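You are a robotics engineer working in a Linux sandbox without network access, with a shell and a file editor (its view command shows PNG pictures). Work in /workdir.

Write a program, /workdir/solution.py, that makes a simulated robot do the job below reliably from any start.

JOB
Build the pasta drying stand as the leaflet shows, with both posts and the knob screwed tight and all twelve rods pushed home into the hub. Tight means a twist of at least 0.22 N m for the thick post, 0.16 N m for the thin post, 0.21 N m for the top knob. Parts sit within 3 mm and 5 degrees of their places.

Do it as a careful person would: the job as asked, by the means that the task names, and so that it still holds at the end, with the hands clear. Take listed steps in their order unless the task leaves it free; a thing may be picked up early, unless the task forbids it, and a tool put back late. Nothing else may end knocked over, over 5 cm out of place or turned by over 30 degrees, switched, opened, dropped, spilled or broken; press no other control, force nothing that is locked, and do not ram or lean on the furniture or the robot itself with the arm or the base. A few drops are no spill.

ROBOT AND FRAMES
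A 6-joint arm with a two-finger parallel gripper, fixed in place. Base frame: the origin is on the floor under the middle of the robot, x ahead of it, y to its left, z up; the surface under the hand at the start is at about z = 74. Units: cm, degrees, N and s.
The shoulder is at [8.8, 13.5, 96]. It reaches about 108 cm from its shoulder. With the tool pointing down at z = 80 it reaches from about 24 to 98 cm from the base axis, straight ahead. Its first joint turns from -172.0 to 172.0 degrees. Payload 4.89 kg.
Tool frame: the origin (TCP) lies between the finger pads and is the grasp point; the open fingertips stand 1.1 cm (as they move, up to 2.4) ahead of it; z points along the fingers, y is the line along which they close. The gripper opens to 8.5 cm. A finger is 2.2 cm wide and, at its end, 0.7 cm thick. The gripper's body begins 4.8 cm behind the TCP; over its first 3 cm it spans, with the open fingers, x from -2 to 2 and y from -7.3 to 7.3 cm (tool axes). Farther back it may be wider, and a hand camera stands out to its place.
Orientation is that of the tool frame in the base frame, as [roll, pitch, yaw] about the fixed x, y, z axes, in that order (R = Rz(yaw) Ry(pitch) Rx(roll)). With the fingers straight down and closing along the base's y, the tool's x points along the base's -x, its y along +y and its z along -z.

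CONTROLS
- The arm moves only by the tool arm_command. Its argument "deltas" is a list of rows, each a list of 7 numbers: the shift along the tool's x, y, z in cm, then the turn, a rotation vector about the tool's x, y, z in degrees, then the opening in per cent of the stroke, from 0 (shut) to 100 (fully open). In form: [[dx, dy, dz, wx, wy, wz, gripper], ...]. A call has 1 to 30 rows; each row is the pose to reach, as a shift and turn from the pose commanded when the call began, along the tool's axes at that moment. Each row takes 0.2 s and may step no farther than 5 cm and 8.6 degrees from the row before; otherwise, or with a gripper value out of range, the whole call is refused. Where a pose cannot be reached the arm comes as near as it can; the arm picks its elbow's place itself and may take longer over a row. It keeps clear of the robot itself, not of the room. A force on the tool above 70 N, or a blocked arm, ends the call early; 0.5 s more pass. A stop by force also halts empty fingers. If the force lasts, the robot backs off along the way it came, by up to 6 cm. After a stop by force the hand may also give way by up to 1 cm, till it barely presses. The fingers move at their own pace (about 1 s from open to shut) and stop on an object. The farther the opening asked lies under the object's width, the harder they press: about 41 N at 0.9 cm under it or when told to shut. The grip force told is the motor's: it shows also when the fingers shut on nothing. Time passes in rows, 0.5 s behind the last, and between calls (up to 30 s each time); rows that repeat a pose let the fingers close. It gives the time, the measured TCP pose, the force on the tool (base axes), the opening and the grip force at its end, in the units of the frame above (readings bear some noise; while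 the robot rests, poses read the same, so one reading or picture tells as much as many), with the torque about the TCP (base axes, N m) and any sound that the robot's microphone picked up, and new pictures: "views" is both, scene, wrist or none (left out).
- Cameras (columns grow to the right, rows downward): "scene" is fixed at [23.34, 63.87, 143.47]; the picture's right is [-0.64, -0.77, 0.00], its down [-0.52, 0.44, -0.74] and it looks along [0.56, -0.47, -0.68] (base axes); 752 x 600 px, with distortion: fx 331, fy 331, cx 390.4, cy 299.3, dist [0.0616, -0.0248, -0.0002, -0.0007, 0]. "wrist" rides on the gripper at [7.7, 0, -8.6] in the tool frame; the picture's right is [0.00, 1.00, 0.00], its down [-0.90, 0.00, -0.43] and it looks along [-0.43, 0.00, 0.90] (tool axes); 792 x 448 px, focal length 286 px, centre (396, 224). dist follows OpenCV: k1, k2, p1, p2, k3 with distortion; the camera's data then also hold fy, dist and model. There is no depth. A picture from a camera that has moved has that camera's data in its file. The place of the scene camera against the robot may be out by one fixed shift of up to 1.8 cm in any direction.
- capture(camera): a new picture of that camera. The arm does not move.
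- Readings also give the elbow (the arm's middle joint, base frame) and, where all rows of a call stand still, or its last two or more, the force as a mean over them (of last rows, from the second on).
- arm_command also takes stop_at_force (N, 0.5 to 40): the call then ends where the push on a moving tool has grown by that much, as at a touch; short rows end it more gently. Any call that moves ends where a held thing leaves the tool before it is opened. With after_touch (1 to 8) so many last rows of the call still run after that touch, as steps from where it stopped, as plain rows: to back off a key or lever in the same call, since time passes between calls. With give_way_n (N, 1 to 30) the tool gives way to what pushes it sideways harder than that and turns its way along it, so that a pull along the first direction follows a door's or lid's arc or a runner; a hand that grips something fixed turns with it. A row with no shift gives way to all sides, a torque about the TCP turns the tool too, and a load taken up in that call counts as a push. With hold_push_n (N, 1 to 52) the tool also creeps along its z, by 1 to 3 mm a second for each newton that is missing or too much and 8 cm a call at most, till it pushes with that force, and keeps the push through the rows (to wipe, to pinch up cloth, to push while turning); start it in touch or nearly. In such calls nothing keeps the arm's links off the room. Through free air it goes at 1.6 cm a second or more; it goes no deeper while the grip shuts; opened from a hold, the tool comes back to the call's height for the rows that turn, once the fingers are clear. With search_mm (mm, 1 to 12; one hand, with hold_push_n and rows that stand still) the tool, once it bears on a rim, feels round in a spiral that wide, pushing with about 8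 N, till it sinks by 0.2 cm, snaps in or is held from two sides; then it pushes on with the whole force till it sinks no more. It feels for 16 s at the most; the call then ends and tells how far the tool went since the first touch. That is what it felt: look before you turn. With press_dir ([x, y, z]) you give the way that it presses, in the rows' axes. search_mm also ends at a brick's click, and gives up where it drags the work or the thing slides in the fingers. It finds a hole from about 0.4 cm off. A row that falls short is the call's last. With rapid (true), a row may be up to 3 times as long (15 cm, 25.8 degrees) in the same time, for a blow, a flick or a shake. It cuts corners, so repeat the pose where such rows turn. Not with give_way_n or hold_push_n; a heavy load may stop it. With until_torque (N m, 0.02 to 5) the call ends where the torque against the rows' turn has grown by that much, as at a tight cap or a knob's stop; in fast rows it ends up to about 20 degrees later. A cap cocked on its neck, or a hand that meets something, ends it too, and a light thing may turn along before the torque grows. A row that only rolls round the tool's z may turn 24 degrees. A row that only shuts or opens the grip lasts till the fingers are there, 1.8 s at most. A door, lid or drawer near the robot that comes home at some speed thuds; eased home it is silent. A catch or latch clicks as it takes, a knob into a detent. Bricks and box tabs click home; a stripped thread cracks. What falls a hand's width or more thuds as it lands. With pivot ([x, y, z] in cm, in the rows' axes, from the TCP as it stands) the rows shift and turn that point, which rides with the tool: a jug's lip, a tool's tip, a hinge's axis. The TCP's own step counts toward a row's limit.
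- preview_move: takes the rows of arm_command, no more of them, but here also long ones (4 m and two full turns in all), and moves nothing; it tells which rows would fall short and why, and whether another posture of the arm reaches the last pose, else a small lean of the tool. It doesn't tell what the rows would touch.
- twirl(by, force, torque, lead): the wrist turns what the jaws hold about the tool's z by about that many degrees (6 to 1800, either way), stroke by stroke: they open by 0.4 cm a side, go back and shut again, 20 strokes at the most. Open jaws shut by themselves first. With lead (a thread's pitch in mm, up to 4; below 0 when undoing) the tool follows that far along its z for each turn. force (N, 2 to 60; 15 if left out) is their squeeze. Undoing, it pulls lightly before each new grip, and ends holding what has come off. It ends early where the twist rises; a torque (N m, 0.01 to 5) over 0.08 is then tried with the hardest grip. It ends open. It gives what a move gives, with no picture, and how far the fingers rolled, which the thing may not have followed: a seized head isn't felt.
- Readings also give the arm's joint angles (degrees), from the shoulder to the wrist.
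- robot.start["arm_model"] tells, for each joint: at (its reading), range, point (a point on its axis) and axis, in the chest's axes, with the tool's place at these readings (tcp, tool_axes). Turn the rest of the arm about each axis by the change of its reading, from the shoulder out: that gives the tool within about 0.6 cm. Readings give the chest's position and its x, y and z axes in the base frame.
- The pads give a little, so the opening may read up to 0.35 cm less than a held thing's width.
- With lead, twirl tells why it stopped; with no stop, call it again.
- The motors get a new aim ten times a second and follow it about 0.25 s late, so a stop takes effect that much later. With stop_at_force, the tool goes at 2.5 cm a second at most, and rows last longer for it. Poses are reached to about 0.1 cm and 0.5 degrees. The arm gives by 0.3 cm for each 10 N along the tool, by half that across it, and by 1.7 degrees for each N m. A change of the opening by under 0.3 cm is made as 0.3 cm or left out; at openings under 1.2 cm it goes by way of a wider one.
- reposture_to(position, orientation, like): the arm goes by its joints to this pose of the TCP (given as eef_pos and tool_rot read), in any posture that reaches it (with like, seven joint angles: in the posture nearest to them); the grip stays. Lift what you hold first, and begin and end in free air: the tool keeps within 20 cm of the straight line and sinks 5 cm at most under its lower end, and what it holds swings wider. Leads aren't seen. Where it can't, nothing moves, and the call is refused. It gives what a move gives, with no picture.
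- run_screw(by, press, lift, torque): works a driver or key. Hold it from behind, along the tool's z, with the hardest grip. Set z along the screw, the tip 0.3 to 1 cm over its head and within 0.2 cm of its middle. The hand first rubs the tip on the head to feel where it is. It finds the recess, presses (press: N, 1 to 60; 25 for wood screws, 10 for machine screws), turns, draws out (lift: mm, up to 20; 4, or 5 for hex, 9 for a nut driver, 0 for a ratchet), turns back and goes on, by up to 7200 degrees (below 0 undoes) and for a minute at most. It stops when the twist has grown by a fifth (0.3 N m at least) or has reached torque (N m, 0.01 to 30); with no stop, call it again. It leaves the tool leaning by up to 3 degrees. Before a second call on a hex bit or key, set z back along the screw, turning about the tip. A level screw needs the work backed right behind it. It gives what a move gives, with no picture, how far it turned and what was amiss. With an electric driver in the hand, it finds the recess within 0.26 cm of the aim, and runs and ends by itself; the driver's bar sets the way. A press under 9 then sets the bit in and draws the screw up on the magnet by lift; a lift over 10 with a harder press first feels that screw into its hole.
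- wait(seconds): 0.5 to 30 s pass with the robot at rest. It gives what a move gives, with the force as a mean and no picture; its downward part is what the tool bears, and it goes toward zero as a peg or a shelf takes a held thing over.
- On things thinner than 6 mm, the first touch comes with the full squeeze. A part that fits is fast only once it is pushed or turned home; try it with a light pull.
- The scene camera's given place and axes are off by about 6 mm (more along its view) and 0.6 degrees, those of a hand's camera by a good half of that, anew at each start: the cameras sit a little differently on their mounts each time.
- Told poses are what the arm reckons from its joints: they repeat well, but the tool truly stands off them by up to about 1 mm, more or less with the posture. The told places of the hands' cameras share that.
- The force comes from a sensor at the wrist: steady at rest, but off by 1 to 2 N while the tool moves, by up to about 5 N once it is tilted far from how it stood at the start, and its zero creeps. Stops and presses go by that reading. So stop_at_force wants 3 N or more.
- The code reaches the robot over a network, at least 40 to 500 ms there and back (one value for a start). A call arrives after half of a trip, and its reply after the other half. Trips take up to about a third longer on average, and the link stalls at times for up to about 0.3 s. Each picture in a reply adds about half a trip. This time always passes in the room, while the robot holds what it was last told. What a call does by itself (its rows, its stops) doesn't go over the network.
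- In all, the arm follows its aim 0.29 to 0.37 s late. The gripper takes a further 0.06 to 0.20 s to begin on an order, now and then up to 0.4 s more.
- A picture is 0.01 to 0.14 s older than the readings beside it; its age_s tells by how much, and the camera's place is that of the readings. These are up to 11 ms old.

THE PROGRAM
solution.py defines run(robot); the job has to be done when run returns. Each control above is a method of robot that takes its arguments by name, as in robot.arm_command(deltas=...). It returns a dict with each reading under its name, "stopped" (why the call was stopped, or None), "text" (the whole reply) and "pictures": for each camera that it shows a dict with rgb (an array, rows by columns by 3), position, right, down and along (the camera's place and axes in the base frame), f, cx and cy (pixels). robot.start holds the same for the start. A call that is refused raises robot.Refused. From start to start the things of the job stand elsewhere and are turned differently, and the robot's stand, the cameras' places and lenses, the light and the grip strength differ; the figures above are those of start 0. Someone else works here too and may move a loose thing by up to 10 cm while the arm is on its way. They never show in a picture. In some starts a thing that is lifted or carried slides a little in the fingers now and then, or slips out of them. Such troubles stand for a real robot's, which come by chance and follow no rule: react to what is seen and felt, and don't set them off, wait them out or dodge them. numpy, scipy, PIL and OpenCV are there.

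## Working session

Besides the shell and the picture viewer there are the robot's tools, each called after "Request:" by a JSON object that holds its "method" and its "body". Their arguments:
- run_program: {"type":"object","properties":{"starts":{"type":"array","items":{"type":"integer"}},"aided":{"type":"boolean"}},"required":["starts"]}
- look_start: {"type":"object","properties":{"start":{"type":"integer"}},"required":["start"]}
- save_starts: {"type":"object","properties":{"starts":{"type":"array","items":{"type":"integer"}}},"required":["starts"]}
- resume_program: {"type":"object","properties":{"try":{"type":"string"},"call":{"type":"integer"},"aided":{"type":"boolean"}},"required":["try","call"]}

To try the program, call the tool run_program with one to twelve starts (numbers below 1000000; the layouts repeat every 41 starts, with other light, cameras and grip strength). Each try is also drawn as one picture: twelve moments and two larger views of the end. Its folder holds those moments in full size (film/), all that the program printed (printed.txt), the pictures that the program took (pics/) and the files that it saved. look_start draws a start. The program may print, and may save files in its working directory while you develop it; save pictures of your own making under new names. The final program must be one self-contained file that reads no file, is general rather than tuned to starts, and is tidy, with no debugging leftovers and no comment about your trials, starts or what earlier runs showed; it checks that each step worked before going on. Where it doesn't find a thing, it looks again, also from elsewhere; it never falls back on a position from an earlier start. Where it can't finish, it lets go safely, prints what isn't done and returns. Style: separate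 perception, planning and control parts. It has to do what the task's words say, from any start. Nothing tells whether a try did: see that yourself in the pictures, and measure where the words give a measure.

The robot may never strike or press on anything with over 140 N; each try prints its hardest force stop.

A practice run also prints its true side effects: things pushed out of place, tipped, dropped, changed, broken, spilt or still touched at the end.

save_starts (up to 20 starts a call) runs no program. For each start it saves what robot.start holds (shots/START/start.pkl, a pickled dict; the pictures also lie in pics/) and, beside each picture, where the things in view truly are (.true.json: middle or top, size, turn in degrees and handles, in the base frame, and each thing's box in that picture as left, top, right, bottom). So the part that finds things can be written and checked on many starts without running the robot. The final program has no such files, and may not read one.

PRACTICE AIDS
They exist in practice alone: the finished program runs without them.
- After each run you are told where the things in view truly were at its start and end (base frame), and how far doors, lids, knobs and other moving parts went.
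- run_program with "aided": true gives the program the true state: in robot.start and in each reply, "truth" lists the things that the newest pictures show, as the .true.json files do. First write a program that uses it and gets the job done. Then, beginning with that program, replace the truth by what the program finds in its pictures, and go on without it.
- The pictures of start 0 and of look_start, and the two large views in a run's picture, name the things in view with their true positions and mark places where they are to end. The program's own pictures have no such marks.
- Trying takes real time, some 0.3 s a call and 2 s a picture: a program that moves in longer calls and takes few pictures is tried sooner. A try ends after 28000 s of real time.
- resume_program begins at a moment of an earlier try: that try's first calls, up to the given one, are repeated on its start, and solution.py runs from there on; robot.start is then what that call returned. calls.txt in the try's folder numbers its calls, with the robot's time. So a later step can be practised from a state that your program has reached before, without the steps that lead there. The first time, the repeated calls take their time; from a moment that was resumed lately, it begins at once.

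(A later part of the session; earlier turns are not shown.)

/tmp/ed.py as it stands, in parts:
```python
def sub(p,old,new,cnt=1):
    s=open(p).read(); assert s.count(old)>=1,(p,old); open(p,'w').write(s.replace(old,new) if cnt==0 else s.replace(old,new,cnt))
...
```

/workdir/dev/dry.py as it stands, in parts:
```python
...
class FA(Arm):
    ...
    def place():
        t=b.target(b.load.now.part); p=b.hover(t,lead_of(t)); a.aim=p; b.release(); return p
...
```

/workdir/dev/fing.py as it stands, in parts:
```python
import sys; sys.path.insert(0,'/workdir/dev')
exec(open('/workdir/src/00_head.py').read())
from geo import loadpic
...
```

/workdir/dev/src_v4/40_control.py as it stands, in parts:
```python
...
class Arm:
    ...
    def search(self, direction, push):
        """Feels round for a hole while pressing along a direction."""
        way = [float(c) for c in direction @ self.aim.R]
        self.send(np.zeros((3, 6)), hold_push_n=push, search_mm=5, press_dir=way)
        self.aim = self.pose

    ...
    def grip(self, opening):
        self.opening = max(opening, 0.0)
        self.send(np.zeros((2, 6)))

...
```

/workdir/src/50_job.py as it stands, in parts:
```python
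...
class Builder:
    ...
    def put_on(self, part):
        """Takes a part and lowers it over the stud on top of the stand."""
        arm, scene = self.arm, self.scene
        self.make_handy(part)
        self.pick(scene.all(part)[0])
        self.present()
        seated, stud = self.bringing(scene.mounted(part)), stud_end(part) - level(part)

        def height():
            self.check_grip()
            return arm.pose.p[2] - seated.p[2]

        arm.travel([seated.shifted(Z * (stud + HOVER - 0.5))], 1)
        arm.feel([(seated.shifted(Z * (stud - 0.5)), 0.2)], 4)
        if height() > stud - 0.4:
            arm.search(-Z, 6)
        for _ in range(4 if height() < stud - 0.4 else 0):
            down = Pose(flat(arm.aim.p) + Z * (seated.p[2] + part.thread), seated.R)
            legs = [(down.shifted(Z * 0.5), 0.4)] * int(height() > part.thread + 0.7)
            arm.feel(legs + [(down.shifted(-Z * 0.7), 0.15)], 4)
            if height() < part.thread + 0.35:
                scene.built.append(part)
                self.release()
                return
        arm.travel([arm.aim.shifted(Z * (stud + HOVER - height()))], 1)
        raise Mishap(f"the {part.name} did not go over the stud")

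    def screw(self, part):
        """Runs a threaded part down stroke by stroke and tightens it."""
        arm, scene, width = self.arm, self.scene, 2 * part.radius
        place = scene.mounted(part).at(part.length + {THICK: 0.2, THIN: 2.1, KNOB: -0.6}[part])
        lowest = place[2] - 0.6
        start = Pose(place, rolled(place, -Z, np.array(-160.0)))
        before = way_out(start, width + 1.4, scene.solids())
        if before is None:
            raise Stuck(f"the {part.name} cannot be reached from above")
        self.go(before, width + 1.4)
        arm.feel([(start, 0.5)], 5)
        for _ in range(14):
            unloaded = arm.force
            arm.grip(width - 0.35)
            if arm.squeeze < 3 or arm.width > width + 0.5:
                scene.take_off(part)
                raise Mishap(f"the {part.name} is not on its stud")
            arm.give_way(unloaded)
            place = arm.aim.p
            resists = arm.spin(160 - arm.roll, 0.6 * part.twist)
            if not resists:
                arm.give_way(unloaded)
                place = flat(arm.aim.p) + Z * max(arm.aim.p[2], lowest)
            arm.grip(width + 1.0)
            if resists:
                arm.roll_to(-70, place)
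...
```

```bash
cd /workdir && cat > dev/t5.py <<'EOF'
import sys,re,numpy as np
for d in sys.argv[1:]:
    L=open(d+'/log.txt').read().split('\n'); out=[]; cur=None
    for l in L:
        if l.startswith('>> screw'): cur=dict(n=l.split()[2],sq=[],tz=[],w=[],tg=[],st=0); out.append(cur)
        elif l.startswith('>> inspect'): cur=None
        elif cur and l.startswith(' c'):
            m=re.search(r'Tz (\S+) w (\S+) (\S+)',l); tz,w,f=map(float,m.groups())
            if 'screw/spin' in l: cur['sq'].append(f); cur['tz'].append(tz); cur['w'].append(w); cur['st']+='stopped' in l
            if 'tighten/wrench' in l: cur['tg'].append((f,tz))
    print(d.split('/')[-1][:11].ljust(11),end=' ')
    for c in out:
        if c['sq']: print('| %s n%d/%d F%.0f last%.2f'%(c['n'][:4],len(c['sq']),c['st'],np.median(c['sq']),c['tz'][-1]),*['%.0f:%.2f'%(c['tg'][i+3][0],sorted(t for _,t in c['tg'][i:i+4])[-2]) for i in range(0,len(c['tg']),4)],end=' ')
    print()
EOF
python3 dev/t5.py runs/030_* runs/033_* runs/034_* | grep '|'; sed -n '/c92 /,/>> put_on brass/p' runs/034_start13/log.txt | grep -v "^  fit fit_loose" | cut -c1-200 | head -120
```

```text
030_start12 | thic n5/1 F20 last-0.34 20:0.28 27:0.46 | thin n5/1 F20 last-0.12 17:0.19 28:0.31 | top n7/1 F20 last-0.20 18:0.23 21:0.28 34:0.43 
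030_start14 | thic n5/1 F17 last-0.14 18:0.29 | thin n5/1 F17 last-0.15 17:0.25 | top n7/1 F18 last-0.19 17:0.22 22:0.33 
030_start15 | thic n5/1 F17 last-0.36 26:0.49 | thin n5/1 F17 last-0.14 26:0.31 | top n7/1 F17 last-0.22 24:0.32 
030_start16 | thic n5/1 F18 last-0.07 18:0.26 31:0.60 | thin n5/1 F17 last-0.15 18:0.21 | top n14/0 F0 last-0.04 
030_start17 | thic n6/2 F20 last-0.45 24:0.01 20:0.34 | thin n5/1 F20 last-0.23 24:0.27 
030_start18 | thic n5/1 F18 last-0.36 28:0.37 | thin n5/1 F18 last-0.22 28:0.31 | top n7/1 F17 last-0.18 27:0.30 
030_start21 | thic n5/1 F21 last-0.30 27:0.45 | thin n5/1 F17 last-0.04 25:0.30 | top n7/1 F17 last-0.14 26:0.31 
030_start32 | thic n5/1 F18 last-0.08 22:0.32 | thin n5/1 F18 last0.02 22:0.22 | top n7/1 F17 last-0.16 20:0.26 26:0.30 
033_start11 | thic n5/1 F18 last-0.05 19:0.30 33:0.51 | thin n5/1 F18 last-0.20 19:0.24 32:0.40 | top n7/1 F18 last-0.26 18:0.27 26:0.36 
033_start13 | thic n5/1 F17 last-0.24 19:0.29 | thin n5/1 F17 last-0.17 18:0.19 22:0.27 | top n7/1 F18 last-0.18 19:0.22 18:0.19 23:0.27 22:0.25 
033_start15 | thic n5/1 F17 last-0.08 26:0.51 | thin n5/1 F17 last-0.07 26:0.30 | top n7/1 F17 last-0.19 25:0.30 34:0.49 
033_start16 | thic n5/1 F17 last-0.02 18:0.25 31:0.52 | thin n5/1 F18 last-0.18 18:0.22 | top n7/1 F18 last-0.34 17:0.25 26:0.36 
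033_start17 | thic n5/1 F20 last-0.45 24:0.40 | thin n5/1 F20 last-0.20 24:0.31 | top n7/1 F20 last-0.18 21:0.26 31:0.39 
033_start22 | thic n5/1 F5 last-0.16 20:0.32 | thin n5/1 F5 last-0.07 19:0.22 19:0.30 | top n8/1 F4 last-0.06 18:0.28 20:0.30 
033_start28 | thic n5/1 F18 last-0.12 25:0.34 | thin n5/1 F18 last-0.07 22:0.28 | top n7/1 F18 last-0.10 17:0.23 29:0.36 
033_start37 | thic n5/1 F20 last0.00 21:0.31 | thin n5/1 F6 last-0.15 21:0.27 | top n11/1 F4 last-0.02 21:0.29 22:0.29 21:0.28 21:0.27 
033_start39 | thic n5/1 F6 last-0.13 21:0.29 21:0.36 | thin n5/1 F6 last-0.27 21:0.26 | top n12/1 F5 last-0.08 20:0.24 22:0.28 21:0.22 22:0.27 
034_start11 | thic n5/1 F18 last-0.12 19:0.29 32:0.46 | thin n5/1 F18 last-0.16 20:0.23 32:0.37 | top n7/1 F18 last-0.23 18:0.24 26:0.30 
034_start13 | thic n5/1 F17 last-0.36 18:0.25 21:0.33 | thin n5/1 F18 last-0.18 18:0.21 22:0.26 | top n7/1 F18 last-0.13 18:0.21 18:0.21 23:0.28 
034_start16 | thic n5/1 F18 last-0.45 18:0.28 | thin n5/1 F17 last-0.23 19:0.24 | top n7/1 F18 last-0.19 18:0.28 
034_start19 | thic n6/2 F17 last-0.05 30:0.06 29:0.35 | thin n5/1 F17 last0.00 29:0.27 | top n7/1 F18 last-0.10 23:0.33 
034_start30 | thic n6/2 F18 last-0.32 22:0.04 22:0.29 | thin n5/1 F18 last-0.01 21:0.21 35:0.39 | top n7/1 F18 last-0.18 23:0.28 
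034_start33 | thic n7/3 F18 last-0.29 18:0.06 18:0.08 18:0.28 30:0.50 | thin n5/1 F18 last-0.01 18:0.25 30:0.38 | top n7/1 F18 last-0.18 18:0.26 29:0.36 
034_start37 | thic n6/2 F13 last-0.02 20:0.04 21:0.37 | thin n5/1 F6 last-0.19 21:0.27 | top n14/0 F4 last0.07 
034_start39 | thic n6/2 F13 last-0.03 21:0.04 20:0.31 | thin n5/1 F6 last-0.26 20:0.27 | top n14/0 F4 last0.07 
 c92 t279 pick/travel 3 [62.65,-65.42,87.15] e [0.15,0.04,0.03] q7 2 F [-0.2,-0.7,-1.7] Tz -0.02 w 2.77 23.2  
 c93 t283 go/travel 18 [55.75,-23.11,101.82] e [0.,0.,0.] q7 1 F [-0.6,-1.3,-0.7] Tz -0.01 w 0.78 22.7 stopped in row 16: the held thing left the tool; 
!! put_on a move was stopped: stopped in row 16: the held thing left the tool; the commanded pose is now the measured one
>> recover
 c94 t285 let_go/grip 2 [55.75,-23.12,101.8] e [0.,-0.01,-0.02] q7 1 F [0.1,-1.,0.2] Tz -0.01 w 4.55 0.1  
 c95 t286 draw_back/travel 4 [55.74,-23.14,106.82] e [-0.01,-0.03,0.] q7 1 F [-0.2,-0.3,-0.8] Tz -0.01 w 4.55 0.1  
>> inspect thin post
 c96 t288 go/travel 5 [52.95,-21.97,100.11] e [-0.03,0.01,0.04] q7 -17 F [0.8,-2.2,2.4] Tz 0.11 w 4.55 0.1  
 c97 t290 go/grip 2 [52.95,-21.97,100.11] e [-0.02,0.,0.03] q7 -17 F [0.7,-2.,2.4] Tz 0.1 w 8.51 0.1  
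 look 31
 c98 t293 go/travel 7 [52.82,-23.98,100.04] e [0.01,-0.01,-0.03] q7 -66 F [0.2,-2.1,2.2] Tz 0.11 w 8.51 0.0  
 look 32
  fit fit_mounted thin post [55.64,-23.2,90.22] d [0.01,0.02,0.37] ang 0.1 sup 0.82
  fit fit_mounted thin post [55.64,-23.19,90.23] d [0.01,0.02,-0.42] ang 0.1 sup 0.83
  fit fit_mounted thin post [55.63,-23.19,90.24] d [0.,0.02,-1.21] ang 0.1 sup 0.83
  seat thin post [0.01,0.02,0.39] sup 0.83
>> screw thin post
 c99 t298 go/travel 16 [55.61,-23.17,101.2] e [-0.02,0.04,0.] q7 -160 F [0.,-0.5,-0.6] Tz 0.0 w 4.22 0.1  
 c100 t301 screw/feel 11 [55.65,-23.21,96.21] e [0.02,0.,0.01] q7 -160 F [0.1,-0.2,-0.1] Tz 0.0 w 4.22 0.1  
 c101 t303 screw/grip 2 [55.62,-23.23,96.22] e [-0.01,-0.02,0.02] q7 -160 F [-0.4,-0.7,0.1] Tz 0.0 w 2.77 17.7  
 c102 t307 screw/spin 15 [55.6,-23.23,96.11] e [-0.03,-0.02,0.02] q7 160 F [-0.2,-1.,0.1] Tz 0.01 w 2.77 17.8  
 c103 t309 screw/grip 2 [55.6,-23.22,96.11] e [-0.03,-0.01,0.02] q7 160 F [0.1,-0.6,0.4] Tz -0.01 w 3.81 0.0  
 c104 t313 screw/roll_to 15 [55.62,-23.21,96.1] e [-0.01,0.,0.01] q7 -160 F [-0.1,-0.6,0.1] Tz 0.0 w 3.81 0.1  
 c105 t315 screw/grip 2 [55.6,-23.22,96.11] e [-0.03,-0.01,0.02] q7 -160 F [0.,-0.7,0.1] Tz -0.01 w 2.77 17.3  
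 c106 t320 screw/spin 15 [55.6,-23.21,96.01] e [-0.03,0.,0.03] q7 160 F [-2.7,-0.5,0.1] Tz 0.02 w 2.77 17.1  
 c107 t321 screw/give_way 2 [55.59,-23.21,96.01] e [-0.01,0.,0.03] q7 160 F [-0.2,-0.4,0.1] Tz -0.04 w 2.77 17.6  
 c108 t323 screw/grip 2 [55.59,-23.21,96.] e [-0.01,0.,0.02] q7 160 F [0.3,-0.4,0.1] Tz -0.02 w 3.81 0.0  
 c109 t327 screw/roll_to 15 [55.6,-23.18,95.99] e [0.,0.03,0.01] q7 -160 F [0.,-0.7,-0.3] Tz -0.01 w 3.81 0.0  
 c110 t329 screw/grip 2 [55.58,-23.19,95.99] e [-0.02,0.02,0.01] q7 -160 F [0.1,-0.6,-0.4] Tz -0.02 w 2.77 17.5  
 c111 t334 screw/spin 15 [55.55,-23.22,95.87] e [-0.05,-0.01,0.] q7 160 F [-0.1,-0.5,-0.3] Tz 0.02 w 2.77 17.5  
 c112 t336 screw/grip 2 [55.55,-23.22,95.87] e [-0.05,-0.01,0.] q7 160 F [0.2,-0.5,-0.2] Tz -0.01 w 3.81 0.0  
 c113 t340 screw/roll_to 15 [55.57,-23.2,95.86] e [-0.03,0.01,-0.01] q7 -160 F [0.1,-0.7,-0.3] Tz -0.01 w 3.81 0.1  
 c114 t342 screw/grip 2 [55.56,-23.2,95.86] e [-0.04,0.01,-0.01] q7 -160 F [0.3,-0.7,0.] Tz -0.01 w 2.81 16.8  
 c115 t347 screw/spin 15 [55.56,-23.2,95.75] e [-0.04,0.01,-0.01] q7 160 F [0.3,-0.4,0.1] Tz 0.03 w 2.81 17.0  
 c116 t348 screw/grip 2 [55.56,-23.2,95.75] e [-0.04,0.01,-0.01] q7 160 F [0.3,-0.5,0.] Tz 0.0 w 3.81 0.0  
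 c117 t352 screw/roll_to 15 [55.57,-23.17,95.75] e [-0.03,0.04,-0.01] q7 -160 F [0.4,-0.5,0.] Tz 0.0 w 3.81 0.0  
 c118 t354 screw/grip 2 [55.56,-23.18,95.75] e [-0.04,0.03,-0.01] q7 -160 F [0.,-1.,-0.1] Tz -0.01 w 2.77 17.5  
 c119 t357 screw/spin 15 [55.59,-23.2,95.7] e [0.,0.,0.] q7 -12 F [-0.1,-0.4,0.3] Tz -0.18 w 2.77 18.6 stopped in row 10: the torque grew by the amount 
 c120 t359 screw/grip 2 [55.59,-23.2,95.71] e [0.,0.,0.01] q7 -13 F [0.2,-0.8,-0.2] Tz -0.01 w 3.81 0.1  
 c121 t360 screw/roll_to 4 [55.59,-23.18,95.76] e [-0.01,0.03,0.] q7 -70 F [0.2,-0.7,0.1] Tz 0.0 w 3.81 0.0  
>> tighten thin post
 c122 t363 tighten/grip 2 [55.59,-23.19,95.78] e [-0.01,0.02,0.02] q7 -70 F [0.2,-0.8,-0.1] Tz 0.0 w 2.81 17.5  
 c123 t364 tighten/wrench 3 [55.6,-23.18,95.78] e [0.,0.03,0.02] q7 -64 F [0.7,-0.7,-0.3] Tz 0.15 w 2.77 17.2  
 c124 t366 tighten/wrench 3 [55.61,-23.18,95.78] e [0.01,0.03,0.02] q7 -58 F [0.2,-1.3,0.] Tz 0.21 w 2.77 17.9  
 c125 t367 tighten/wrench 3 [55.64,-23.2,95.76] e [0.04,0.01,0.] q7 -52 F [0.5,-0.4,-0.4] Tz 0.23 w 2.77 17.9  
 c126 t369 tighten/wrench 3 [55.64,-23.21,95.76] e [0.04,0.,0.] q7 -46 F [0.5,-0.9,-0.6] Tz 0.17 w 2.81 17.7  
 c127 t370 tighten/grip 2 [55.64,-23.2,95.76] e [0.04,0.01,0.] q7 -46 F [0.3,-0.7,-0.3] Tz 0.19 w 2.81 22.0  
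 c128 t372 tighten/wrench 3 [55.65,-23.21,95.76] e [0.05,0.,0.] q7 -40 F [0.3,-0.9,0.1] Tz 0.2 w 2.77 22.6  
 c129 t373 tighten/wrench 3 [55.62,-23.22,95.76] e [0.02,-0.01,0.] q7 -34 F [0.8,-0.2,0.] Tz 0.26 w 2.77 22.6  
 c130 t375 tighten/wrench 3 [55.62,-23.22,95.75] e [0.02,-0.01,-0.01] q7 -28 F [0.2,-0.9,-0.2] Tz 0.29 w 2.77 22.8  
 c131 t376 tighten/wrench 3 [55.63,-23.22,95.75] e [0.03,-0.01,-0.01] q7 -22 F [0.3,-1.3,0.1] Tz 0.26 w 2.81 22.2  
 c132 t378 tighten/grip 2 [55.63,-23.22,95.75] e [0.03,-0.01,-0.01] q7 -22 F [0.7,-0.7,-0.3] Tz -0.01 w 4.14 0.1  
 c133 t380 draw_back/travel 4 [55.61,-23.19,100.76] e [0.01,0.01,0.] q7 -22 F [0.6,-0.4,-0.6] Tz -0.01 w 4.14 0.0  
>> inspect thin post
 c134 t382 go/travel 5 [52.98,-21.98,100.06] e [-0.,-0.,-0.01] q7 -18 F [0.9,-2.6,1.9] Tz 0.12 w 4.14 0.0  
 c135 t384 go/grip 2 [52.98,-21.98,100.05] e [-0.,-0.,-0.01] q7 -18 F [1.,-2.6,1.8] Tz 0.11 w 8.51 0.0  
 look 33
 c136 t387 go/travel 7 [52.86,-24.02,100.13] e [0.05,-0.05,0.06] q7 -66 F [0.8,-2.2,2.1] Tz 0.12 w 8.51 0.0  
 look 34
  fit fit_mounted thin post [55.6,-23.18,89.74] d [-0.03,0.04,-0.11] ang 0.1 sup 0.85
  fit fit_mounted thin post [55.6,-23.17,89.75] d [-0.03,0.04,-0.9] ang 0.1 sup 0.85
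  fit fit_mounted thin post [55.59,-23.17,90.99] d [-0.04,0.04,-0.46] ang 0.1 sup 0.56
  seat thin post [-0.02,0.03,-0.11] sup 0.85
>> put_on rod hub
>> take rod hub 
 c137 t392 go/travel 18 [24.09,-74.69,87.68] e [0.27,-0.16,-0.09] q7 -12 F [1.1,-0.7,-0.1] Tz 0.0 w 5.51 0.1  
 look 35
  loose resight rod hub [23.81,-74.51,75.2] d [-0.01,0.02,0.01] ang 0.0 sup 0.88 agr 0.88
 c138 t394 take/travel 2 [23.94,-74.6,85.73] e [0.13,-0.09,-0.04] q7 -12 F [0.6,-0.5,0.1] Tz 0.0 w 5.51 0.1  
 c139 t398 take/feel 16 [23.96,-74.55,78.8] e [0.15,-0.04,0.03] q7 -11 F [1.,-0.7,0.1] Tz 0.01 w 5.51 0.0  
 look 36
  loose take rod hub [23.83,-74.43,75.19] d [0.02,0.08,-0.] ang 0.0 sup 0.72 agr 0.71
 c140 t401 take/grip 2 [23.94,-74.56,78.81] e [0.13,-0.05,0.04] q7 -12 F [0.4,-0.7,2.2] Tz -0.03 w 3.96 22.6  
 look 37
  fit take rod hub [23.99,-74.4,75.2] d [0.16,0.03,0.] ang 0.0 sup 0.77
  fit fit_held rod hub [23.99,-74.4,75.21] d [-0.,0.,0.01] ang 0.2 sup 0.77
 c141 t403 pick/travel 3 [23.96,-74.53,81.71] e [0.15,-0.02,-0.06] q7 -11 F [0.7,-0.7,-2.1] Tz -0.02 w 3.96 22.0  
 c142 t409 go/travel 24 [55.73,-23.41,106.38] e [0.02,-0.05,0.07] q7 -9 F [0.4,-0.9,-1.4] Tz 0.0 w 3.96 22.5  
 look 38
>> check_load 
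  load [0.14,0.1,4.81] [-0.,-0.,-1.] agr 0.76 0.81 slid 0.00
  fit stand_in_place flour dish [55.65,-23.21,77.4] d [0.02,0.,-0.] ang 0.0 sup 1.00
 c143 t411 put_on/travel 2 [55.75,-23.42,105.89] e [0.04,-0.06,0.08] q7 -9 F [0.3,-0.8,-1.1] Tz 0.01 w 3.96 23.0  
 c144 t413 put_on/feel 7 [55.73,-23.36,104.63] e [0.02,0.,0.02] q7 -9 F [0.8,-0.1,-1.1] Tz 0.0 w 3.96 22.5  
 c145 t416 put_on/feel 22 [55.72,-23.34,102.58] e [0.,0.,0.] q7 -9 F [0.2,0.6,0.2] Tz 0.0 w 3.96 22.5 stopped in row 8: the force on the tool changed  
 c146 t417 put_on/feel 17 [55.73,-23.34,102.55] e [0.,0.,0.] q7 -9 F [0.5,0.1,0.2] Tz 0.0 w 3.96 22.1 stopped in row 3: the force on the tool changed  
 c147 t418 put_on/feel 17 [55.73,-23.35,102.55] e [0.,0.,0.] q7 -9 F [0.2,0.3,0.2] Tz 0.0 w 3.96 22.9 stopped in row 2: the force on the tool changed  
 c148 t419 put_on/feel 17 [55.7,-23.33,102.4] e [0.,0.,0.] q7 -9 F [0.4,-0.4,-1.5] Tz 0.01 w 3.96 22.6 stopped in row 2: the force on the tool changed  
 c149 t421 put_on/travel 5 [55.72,-23.42,106.42] e [0.02,-0.09,0.11] q7 -9 F [0.7,-0.8,-2.1] Tz -0.02 w 3.96 22.2  
!! put_on the rod hub did not go over the stud
>> recover
>> put_back
 c150 t427 go/travel 24 [23.66,-74.64,81.88] e [-0.09,0.02,0.07] q7 -7 F [0.6,-0.4,-1.6] Tz -0.02 w 3.96 22.3  
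 c151 t431 set_down/feel 16 [23.65,-74.7,78.74] e [0.,0.,0.] q7 -7 F [0.1,-0.7,0.] Tz 0.0 w 3.96 22.6 stopped in row 16: the force on the tool changed 
 c152 t433 release/grip 2 [23.66,-74.7,78.74] e [0.01,0.,0.] q7 -7 F [0.7,-0.9,0.1] Tz -0.01 w 5.51 0.0  
 c153 t435 release/travel 6 [23.66,-74.67,87.8] e [-0.01,0.03,0.06] q7 -7 F [0.5,-0.5,-0.7] Tz -0.01 w 5.51 0.1  
>> put_on rod hub
>> take rod hub 
 c154 t437 go/travel 2 [23.83,-74.54,87.75] e [0.02,-0.03,-0.02] q7 -12 F [0.8,-0.7,-0.4] Tz -0.01 w 5.51 0.0  
 look 39
  loose resight rod hub [23.7,-74.55,75.2] d [-0.11,-0.04,0.01] ang 0.0 sup 0.84 agr 0.85
 c155 t439 take/travel 2 [23.77,-74.52,85.77] e [0.07,0.03,-0.01] q7 -12 F [0.7,-0.7,0.2] Tz 0.0 w 5.51 0.0  
 c156 t443 take/feel 17 [23.78,-74.54,78.81] e [0.08,0.01,0.03] q7 -12 F [0.6,-0.8,0.2] Tz 0.0 w 5.51 0.0  
 look 40
  loose take rod hub [23.71,-74.47,75.2] d [0.,0.08,-0.] ang 0.0 sup 0.75 agr 0.73
 c157 t445 take/grip 2 [23.77,-74.55,78.82] e [0.07,-0.,0.04] q7 -12 F [0.5,-0.8,2.6] Tz 0.04 w 3.89 23.0  
 look 41
  fit take rod hub [23.81,-74.45,75.2] d [0.1,0.02,-0.] ang 0.0 sup 0.77
  fit fit_held rod hub [23.81,-74.46,75.2] d [0.,-0.01,0.] ang 0.2 sup 0.76
 c158 t447 pick/travel 3 [23.77,-74.54,81.75] e [0.07,0.01,-0.03] q7 -12 F [0.6,-0.8,-2.4] Tz -0.01 w 3.89 22.8  
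 c159 t453 go/travel 24 [55.72,-23.35,106.41] e [0.05,-0.04,0.09] q7 -9 F [0.8,-1.3,-1.1] Tz 0.0 w 3.89 22.2  
 look 42
>> check_load 
  load [0.09,0.07,4.82] [-0.,-0.,-1.] agr 0.76 0.82 slid 0.00
  fit stand_in_place flour dish [55.66,-23.19,77.4] d [0.03,0.03,-0.] ang 0.0 sup 0.99
 c160 t455 put_on/travel 2 [55.73,-23.34,105.88] e [0.06,-0.03,0.06] q7 -9 F [0.,-0.9,-1.6] Tz 0.0 w 3.89 22.9  
 c161 t457 put_on/feel 7 [55.72,-23.32,104.68] e [0.05,-0.01,0.06] q7 -9 F [0.7,-0.7,-1.3] Tz 0.0 w 3.66 22.6  
 c162 t460 put_on/feel 23 [55.66,-23.3,102.57] e [0.,0.,0.] q7 -9 F [-0.2,-0.6,-2.2] Tz -0.01 w 3.66 22.5 stopped in row 8: the force on the tool changed  
 c163 t462 put_on/feel 17 [55.6,-23.29,101.35] e [0.,0.,0.] q7 -9 F [-0.3,-0.7,-2.9] Tz -0.01 w 3.66 22.1 stopped in row 5: the force on the tool changed  
 c164 t463 put_on/feel 14 [55.6,-23.29,101.34] e [0.,0.,0.] q7 -9 F [0.1,-0.7,-1.7] Tz -0.01 w 3.66 23.0 stopped in row 2: the force on the tool changed  
```

```bash
cd /workdir && sed -n '/c159 /,/>> put_on brass/p' runs/034_start13/log.txt | grep  "put_on\|load \|fit take" | cut -c1-150; cat > dev/t6.py <<'EOF'
import sys,re
for d in sys.argv[1:]:
    L=open(d+'/log.txt').read().split('\n'); out=[]; cur=None
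    for l in L:
        if l.startswith('>> put_on'): cur=[l.split()[3][:4] if l.split()[2] in('flour','rod','brass','top') else l.split()[2][:4],'']; out.append(cur)
        elif cur and 'put_on/feel' in l: cur[1]+='S' if 'stopped' in l else '.'
        elif cur and 'put_on/search' in l: cur[1]+='@'
    print(d.split('/')[-1],*['%s%s'%tuple(c) for c in out if c[1] not in('','.S')])
EOF
python3 dev/t6.py runs/030_* runs/033_* runs/034_*; grep -n "" runs/034_start13/calls.txt | sed -n '180,190p'
```

```text
>> check_load 
  load [0.09,0.07,4.82] [-0.,-0.,-1.] agr 0.76 0.82 slid 0.00
 c160 t455 put_on/travel 2 [55.73,-23.34,105.88] e [0.06,-0.03,0.06] q7 -9 F [0.,-0.9,-1.6] Tz 0.0 w 3.89 22.9  
 c161 t457 put_on/feel 7 [55.72,-23.32,104.68] e [0.05,-0.01,0.06] q7 -9 F [0.7,-0.7,-1.3] Tz 0.0 w 3.66 22.6  
 c162 t460 put_on/feel 23 [55.66,-23.3,102.57] e [0.,0.,0.] q7 -9 F [-0.2,-0.6,-2.2] Tz -0.01 w 3.66 22.5 stopped in row 8: the force on the tool chan
 c163 t462 put_on/feel 17 [55.6,-23.29,101.35] e [0.,0.,0.] q7 -9 F [-0.3,-0.7,-2.9] Tz -0.01 w 3.66 22.1 stopped in row 5: the force on the tool chan
 c164 t463 put_on/feel 14 [55.6,-23.29,101.34] e [0.,0.,0.] q7 -9 F [0.1,-0.7,-1.7] Tz -0.01 w 3.66 23.0 stopped in row 2: the force on the tool chang
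 c165 t464 put_on/feel 14 [55.62,-23.3,101.28] e [0.,0.,0.] q7 -9 F [0.,-0.4,-2.4] Tz -0.01 w 3.66 23.1 stopped in row 2: the force on the tool change
 c166 t466 put_on/travel 7 [55.71,-23.28,106.41] e [0.09,0.02,0.09] q7 -9 F [0.1,-1.,-2.2] Tz -0.01 w 3.66 22.9  
!! put_on the rod hub did not go over the stud
>> put_on rod hub
  fit take rod hub [23.89,-74.72,75.21] d [0.07,-0.,-0.] ang 0.0 sup 0.72
>> check_load 
  load [0.1,0.06,4.79] [-0.,-0.,-1.] agr 0.73 0.79 slid 0.00
 c177 t500 put_on/travel 2 [55.63,-23.35,105.85] e [-0.04,-0.04,0.06] q7 1 F [0.4,-0.8,-1.6] Tz 0.0 w 3.89 22.7  
 c178 t502 put_on/feel 7 [55.7,-23.34,104.61] e [0.03,-0.03,0.02] q7 1 F [0.4,-1.1,-1.4] Tz 0.0 w 3.89 22.2  
 c179 t505 put_on/feel 23 [55.63,-23.26,101.59] e [0.,0.,0.] q7 1 F [0.6,-0.2,-1.9] Tz -0.01 w 3.74 22.2 stopped in row 10: the force on the tool chan
 c180 t506 put_on/feel 15 [55.63,-23.27,101.37] e [0.,0.,0.] q7 1 F [0.2,0.,-2.2] Tz -0.01 w 3.74 22.8 stopped in row 3: the force on the tool changed
 c181 t508 put_on/feel 14 [55.64,-23.28,101.06] e [0.,0.,0.] q7 1 F [0.2,0.2,-3.] Tz -0.01 w 3.74 22.9 stopped in row 3: the force on the tool changed
 c182 t510 put_on/feel 14 [55.61,-23.28,100.03] e [0.,0.,0.] q7 1 F [0.6,0.,-1.9] Tz -0.01 w 3.66 22.6 stopped in row 5: the force on the tool changed
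 c183 t512 put_on/travel 8 [55.65,-23.35,106.29] e [0.04,-0.07,-0.] q7 1 F [1.2,-1.1,-2.6] Tz -0.01 w 3.66 23.1  
!! put_on the rod hub did not go over the stud
>> put_on rod hub
  fit take rod hub [23.94,-74.9,75.2] d [0.05,0.01,-0.] ang 0.0 sup 0.76
>> check_load 
  load [0.02,0.13,4.8] [0.,-0.,-1.] agr 0.75 0.68 slid 0.00
 c194 t546 put_on/travel 2 [55.6,-23.3,105.85] e [-0.,0.03,0.05] q7 -9 F [0.6,-1.,-1.6] Tz 0.0 w 3.96 23.1  
 c195 t548 put_on/feel 7 [55.62,-23.29,104.92] e [0.,0.,0.] q7 -9 F [0.9,-0.2,-2.] Tz -0.02 w 3.96 22.7 stopped in row 7: the force on the tool change
 c196 t561 put_on/search 3 [55.55,-23.27,99.55] e [0.,0.,0.] q7 -9 F [0.,3.,0.9] Tz 0.0 w 3.96 22.5  
 c197 t563 put_on/feel 10 [55.56,-23.26,98.96] e [0.,0.,0.] q7 -9 F [-0.7,2.3,-0.1] Tz 0.0 w 3.96 22.9 stopped in row 7: the force on the tool changed
>> put_on brass collar
030_start11
030_start12 dishS@S collS@S
030_start13
030_start14
030_start15 thinS@S hubS@S collS@S
030_start16 knob.SSSS
030_start17 dishS@S
030_start18
030_start19
030_start21
030_start22
030_start32 knobS@S
033_start11
033_start13 thinS@S collS@S knobS@S
033_start15
033_start16
033_start17
033_start19
033_start22 hubS@S
033_start28 thicS@S knobS@S
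033_start30
033_start33
033_start37
033_start39
034_start11 hubS@S knobS@S
034_start13 hub.SSSS hub.SSSS hub.SSSS hubS@S collS@S
034_start16
034_start19 hub.SS
034_start30 dishS@S collS@S
034_start33 hubS@S knobS@S
034_start37 dishS@S hubS@S
034_start39 hub.SS
180:180 409.1 s arm_command
181:181 409.4 s capture
182:182 411.0 s arm_command
183:183 413.3 s arm_command
184:184 415.6 s arm_command
185:185 416.9 s arm_command
186:186 418.2 s arm_command
187:187 419.4 s arm_command
188:188 421.3 s arm_command
189:189 427.2 s arm_command
190:190 431.3 s arm_command
```

```bash
cd /workdir && PYTHONPATH=dev python3 - <<'EOF'
from ed import *
P,L,J,H='src/20_perception.py','src/30_planning.py','src/50_job.py','src/00_head.py'
sub(J,'''        if height() > stud - 0.4:
            arm.search(-Z, 6)
        for _ in range(4 if height() < stud - 0.4 else 0):
            down''','''        for bound in (height() > stud - 0.4, True, True, True):
            if bound:
                arm.search(-Z, 6)
            if height() > stud - 0.4:
                break
            down''')
sub(J,'''        for _ in range(14):
            unloaded = arm.force
            arm.grip(width - 0.35)
            if arm.squeeze < 3 or arm.width > width + 0.5:''','''        for _ in range(14):
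            unloaded = arm.force
            arm.grip(width - pinch)
            if arm.squeeze < 12:
                pinch += 0.3
                arm.grip(width - pinch)
            if arm.squeeze < 12 or abs(arm.width - width) > 0.5:''')
sub(J,"        lowest = place[2] - 0.6\n","        lowest, pinch = place[2] - 0.6, 0.35\n")
EOF
./build.sh all
```

```text
(no output)
```

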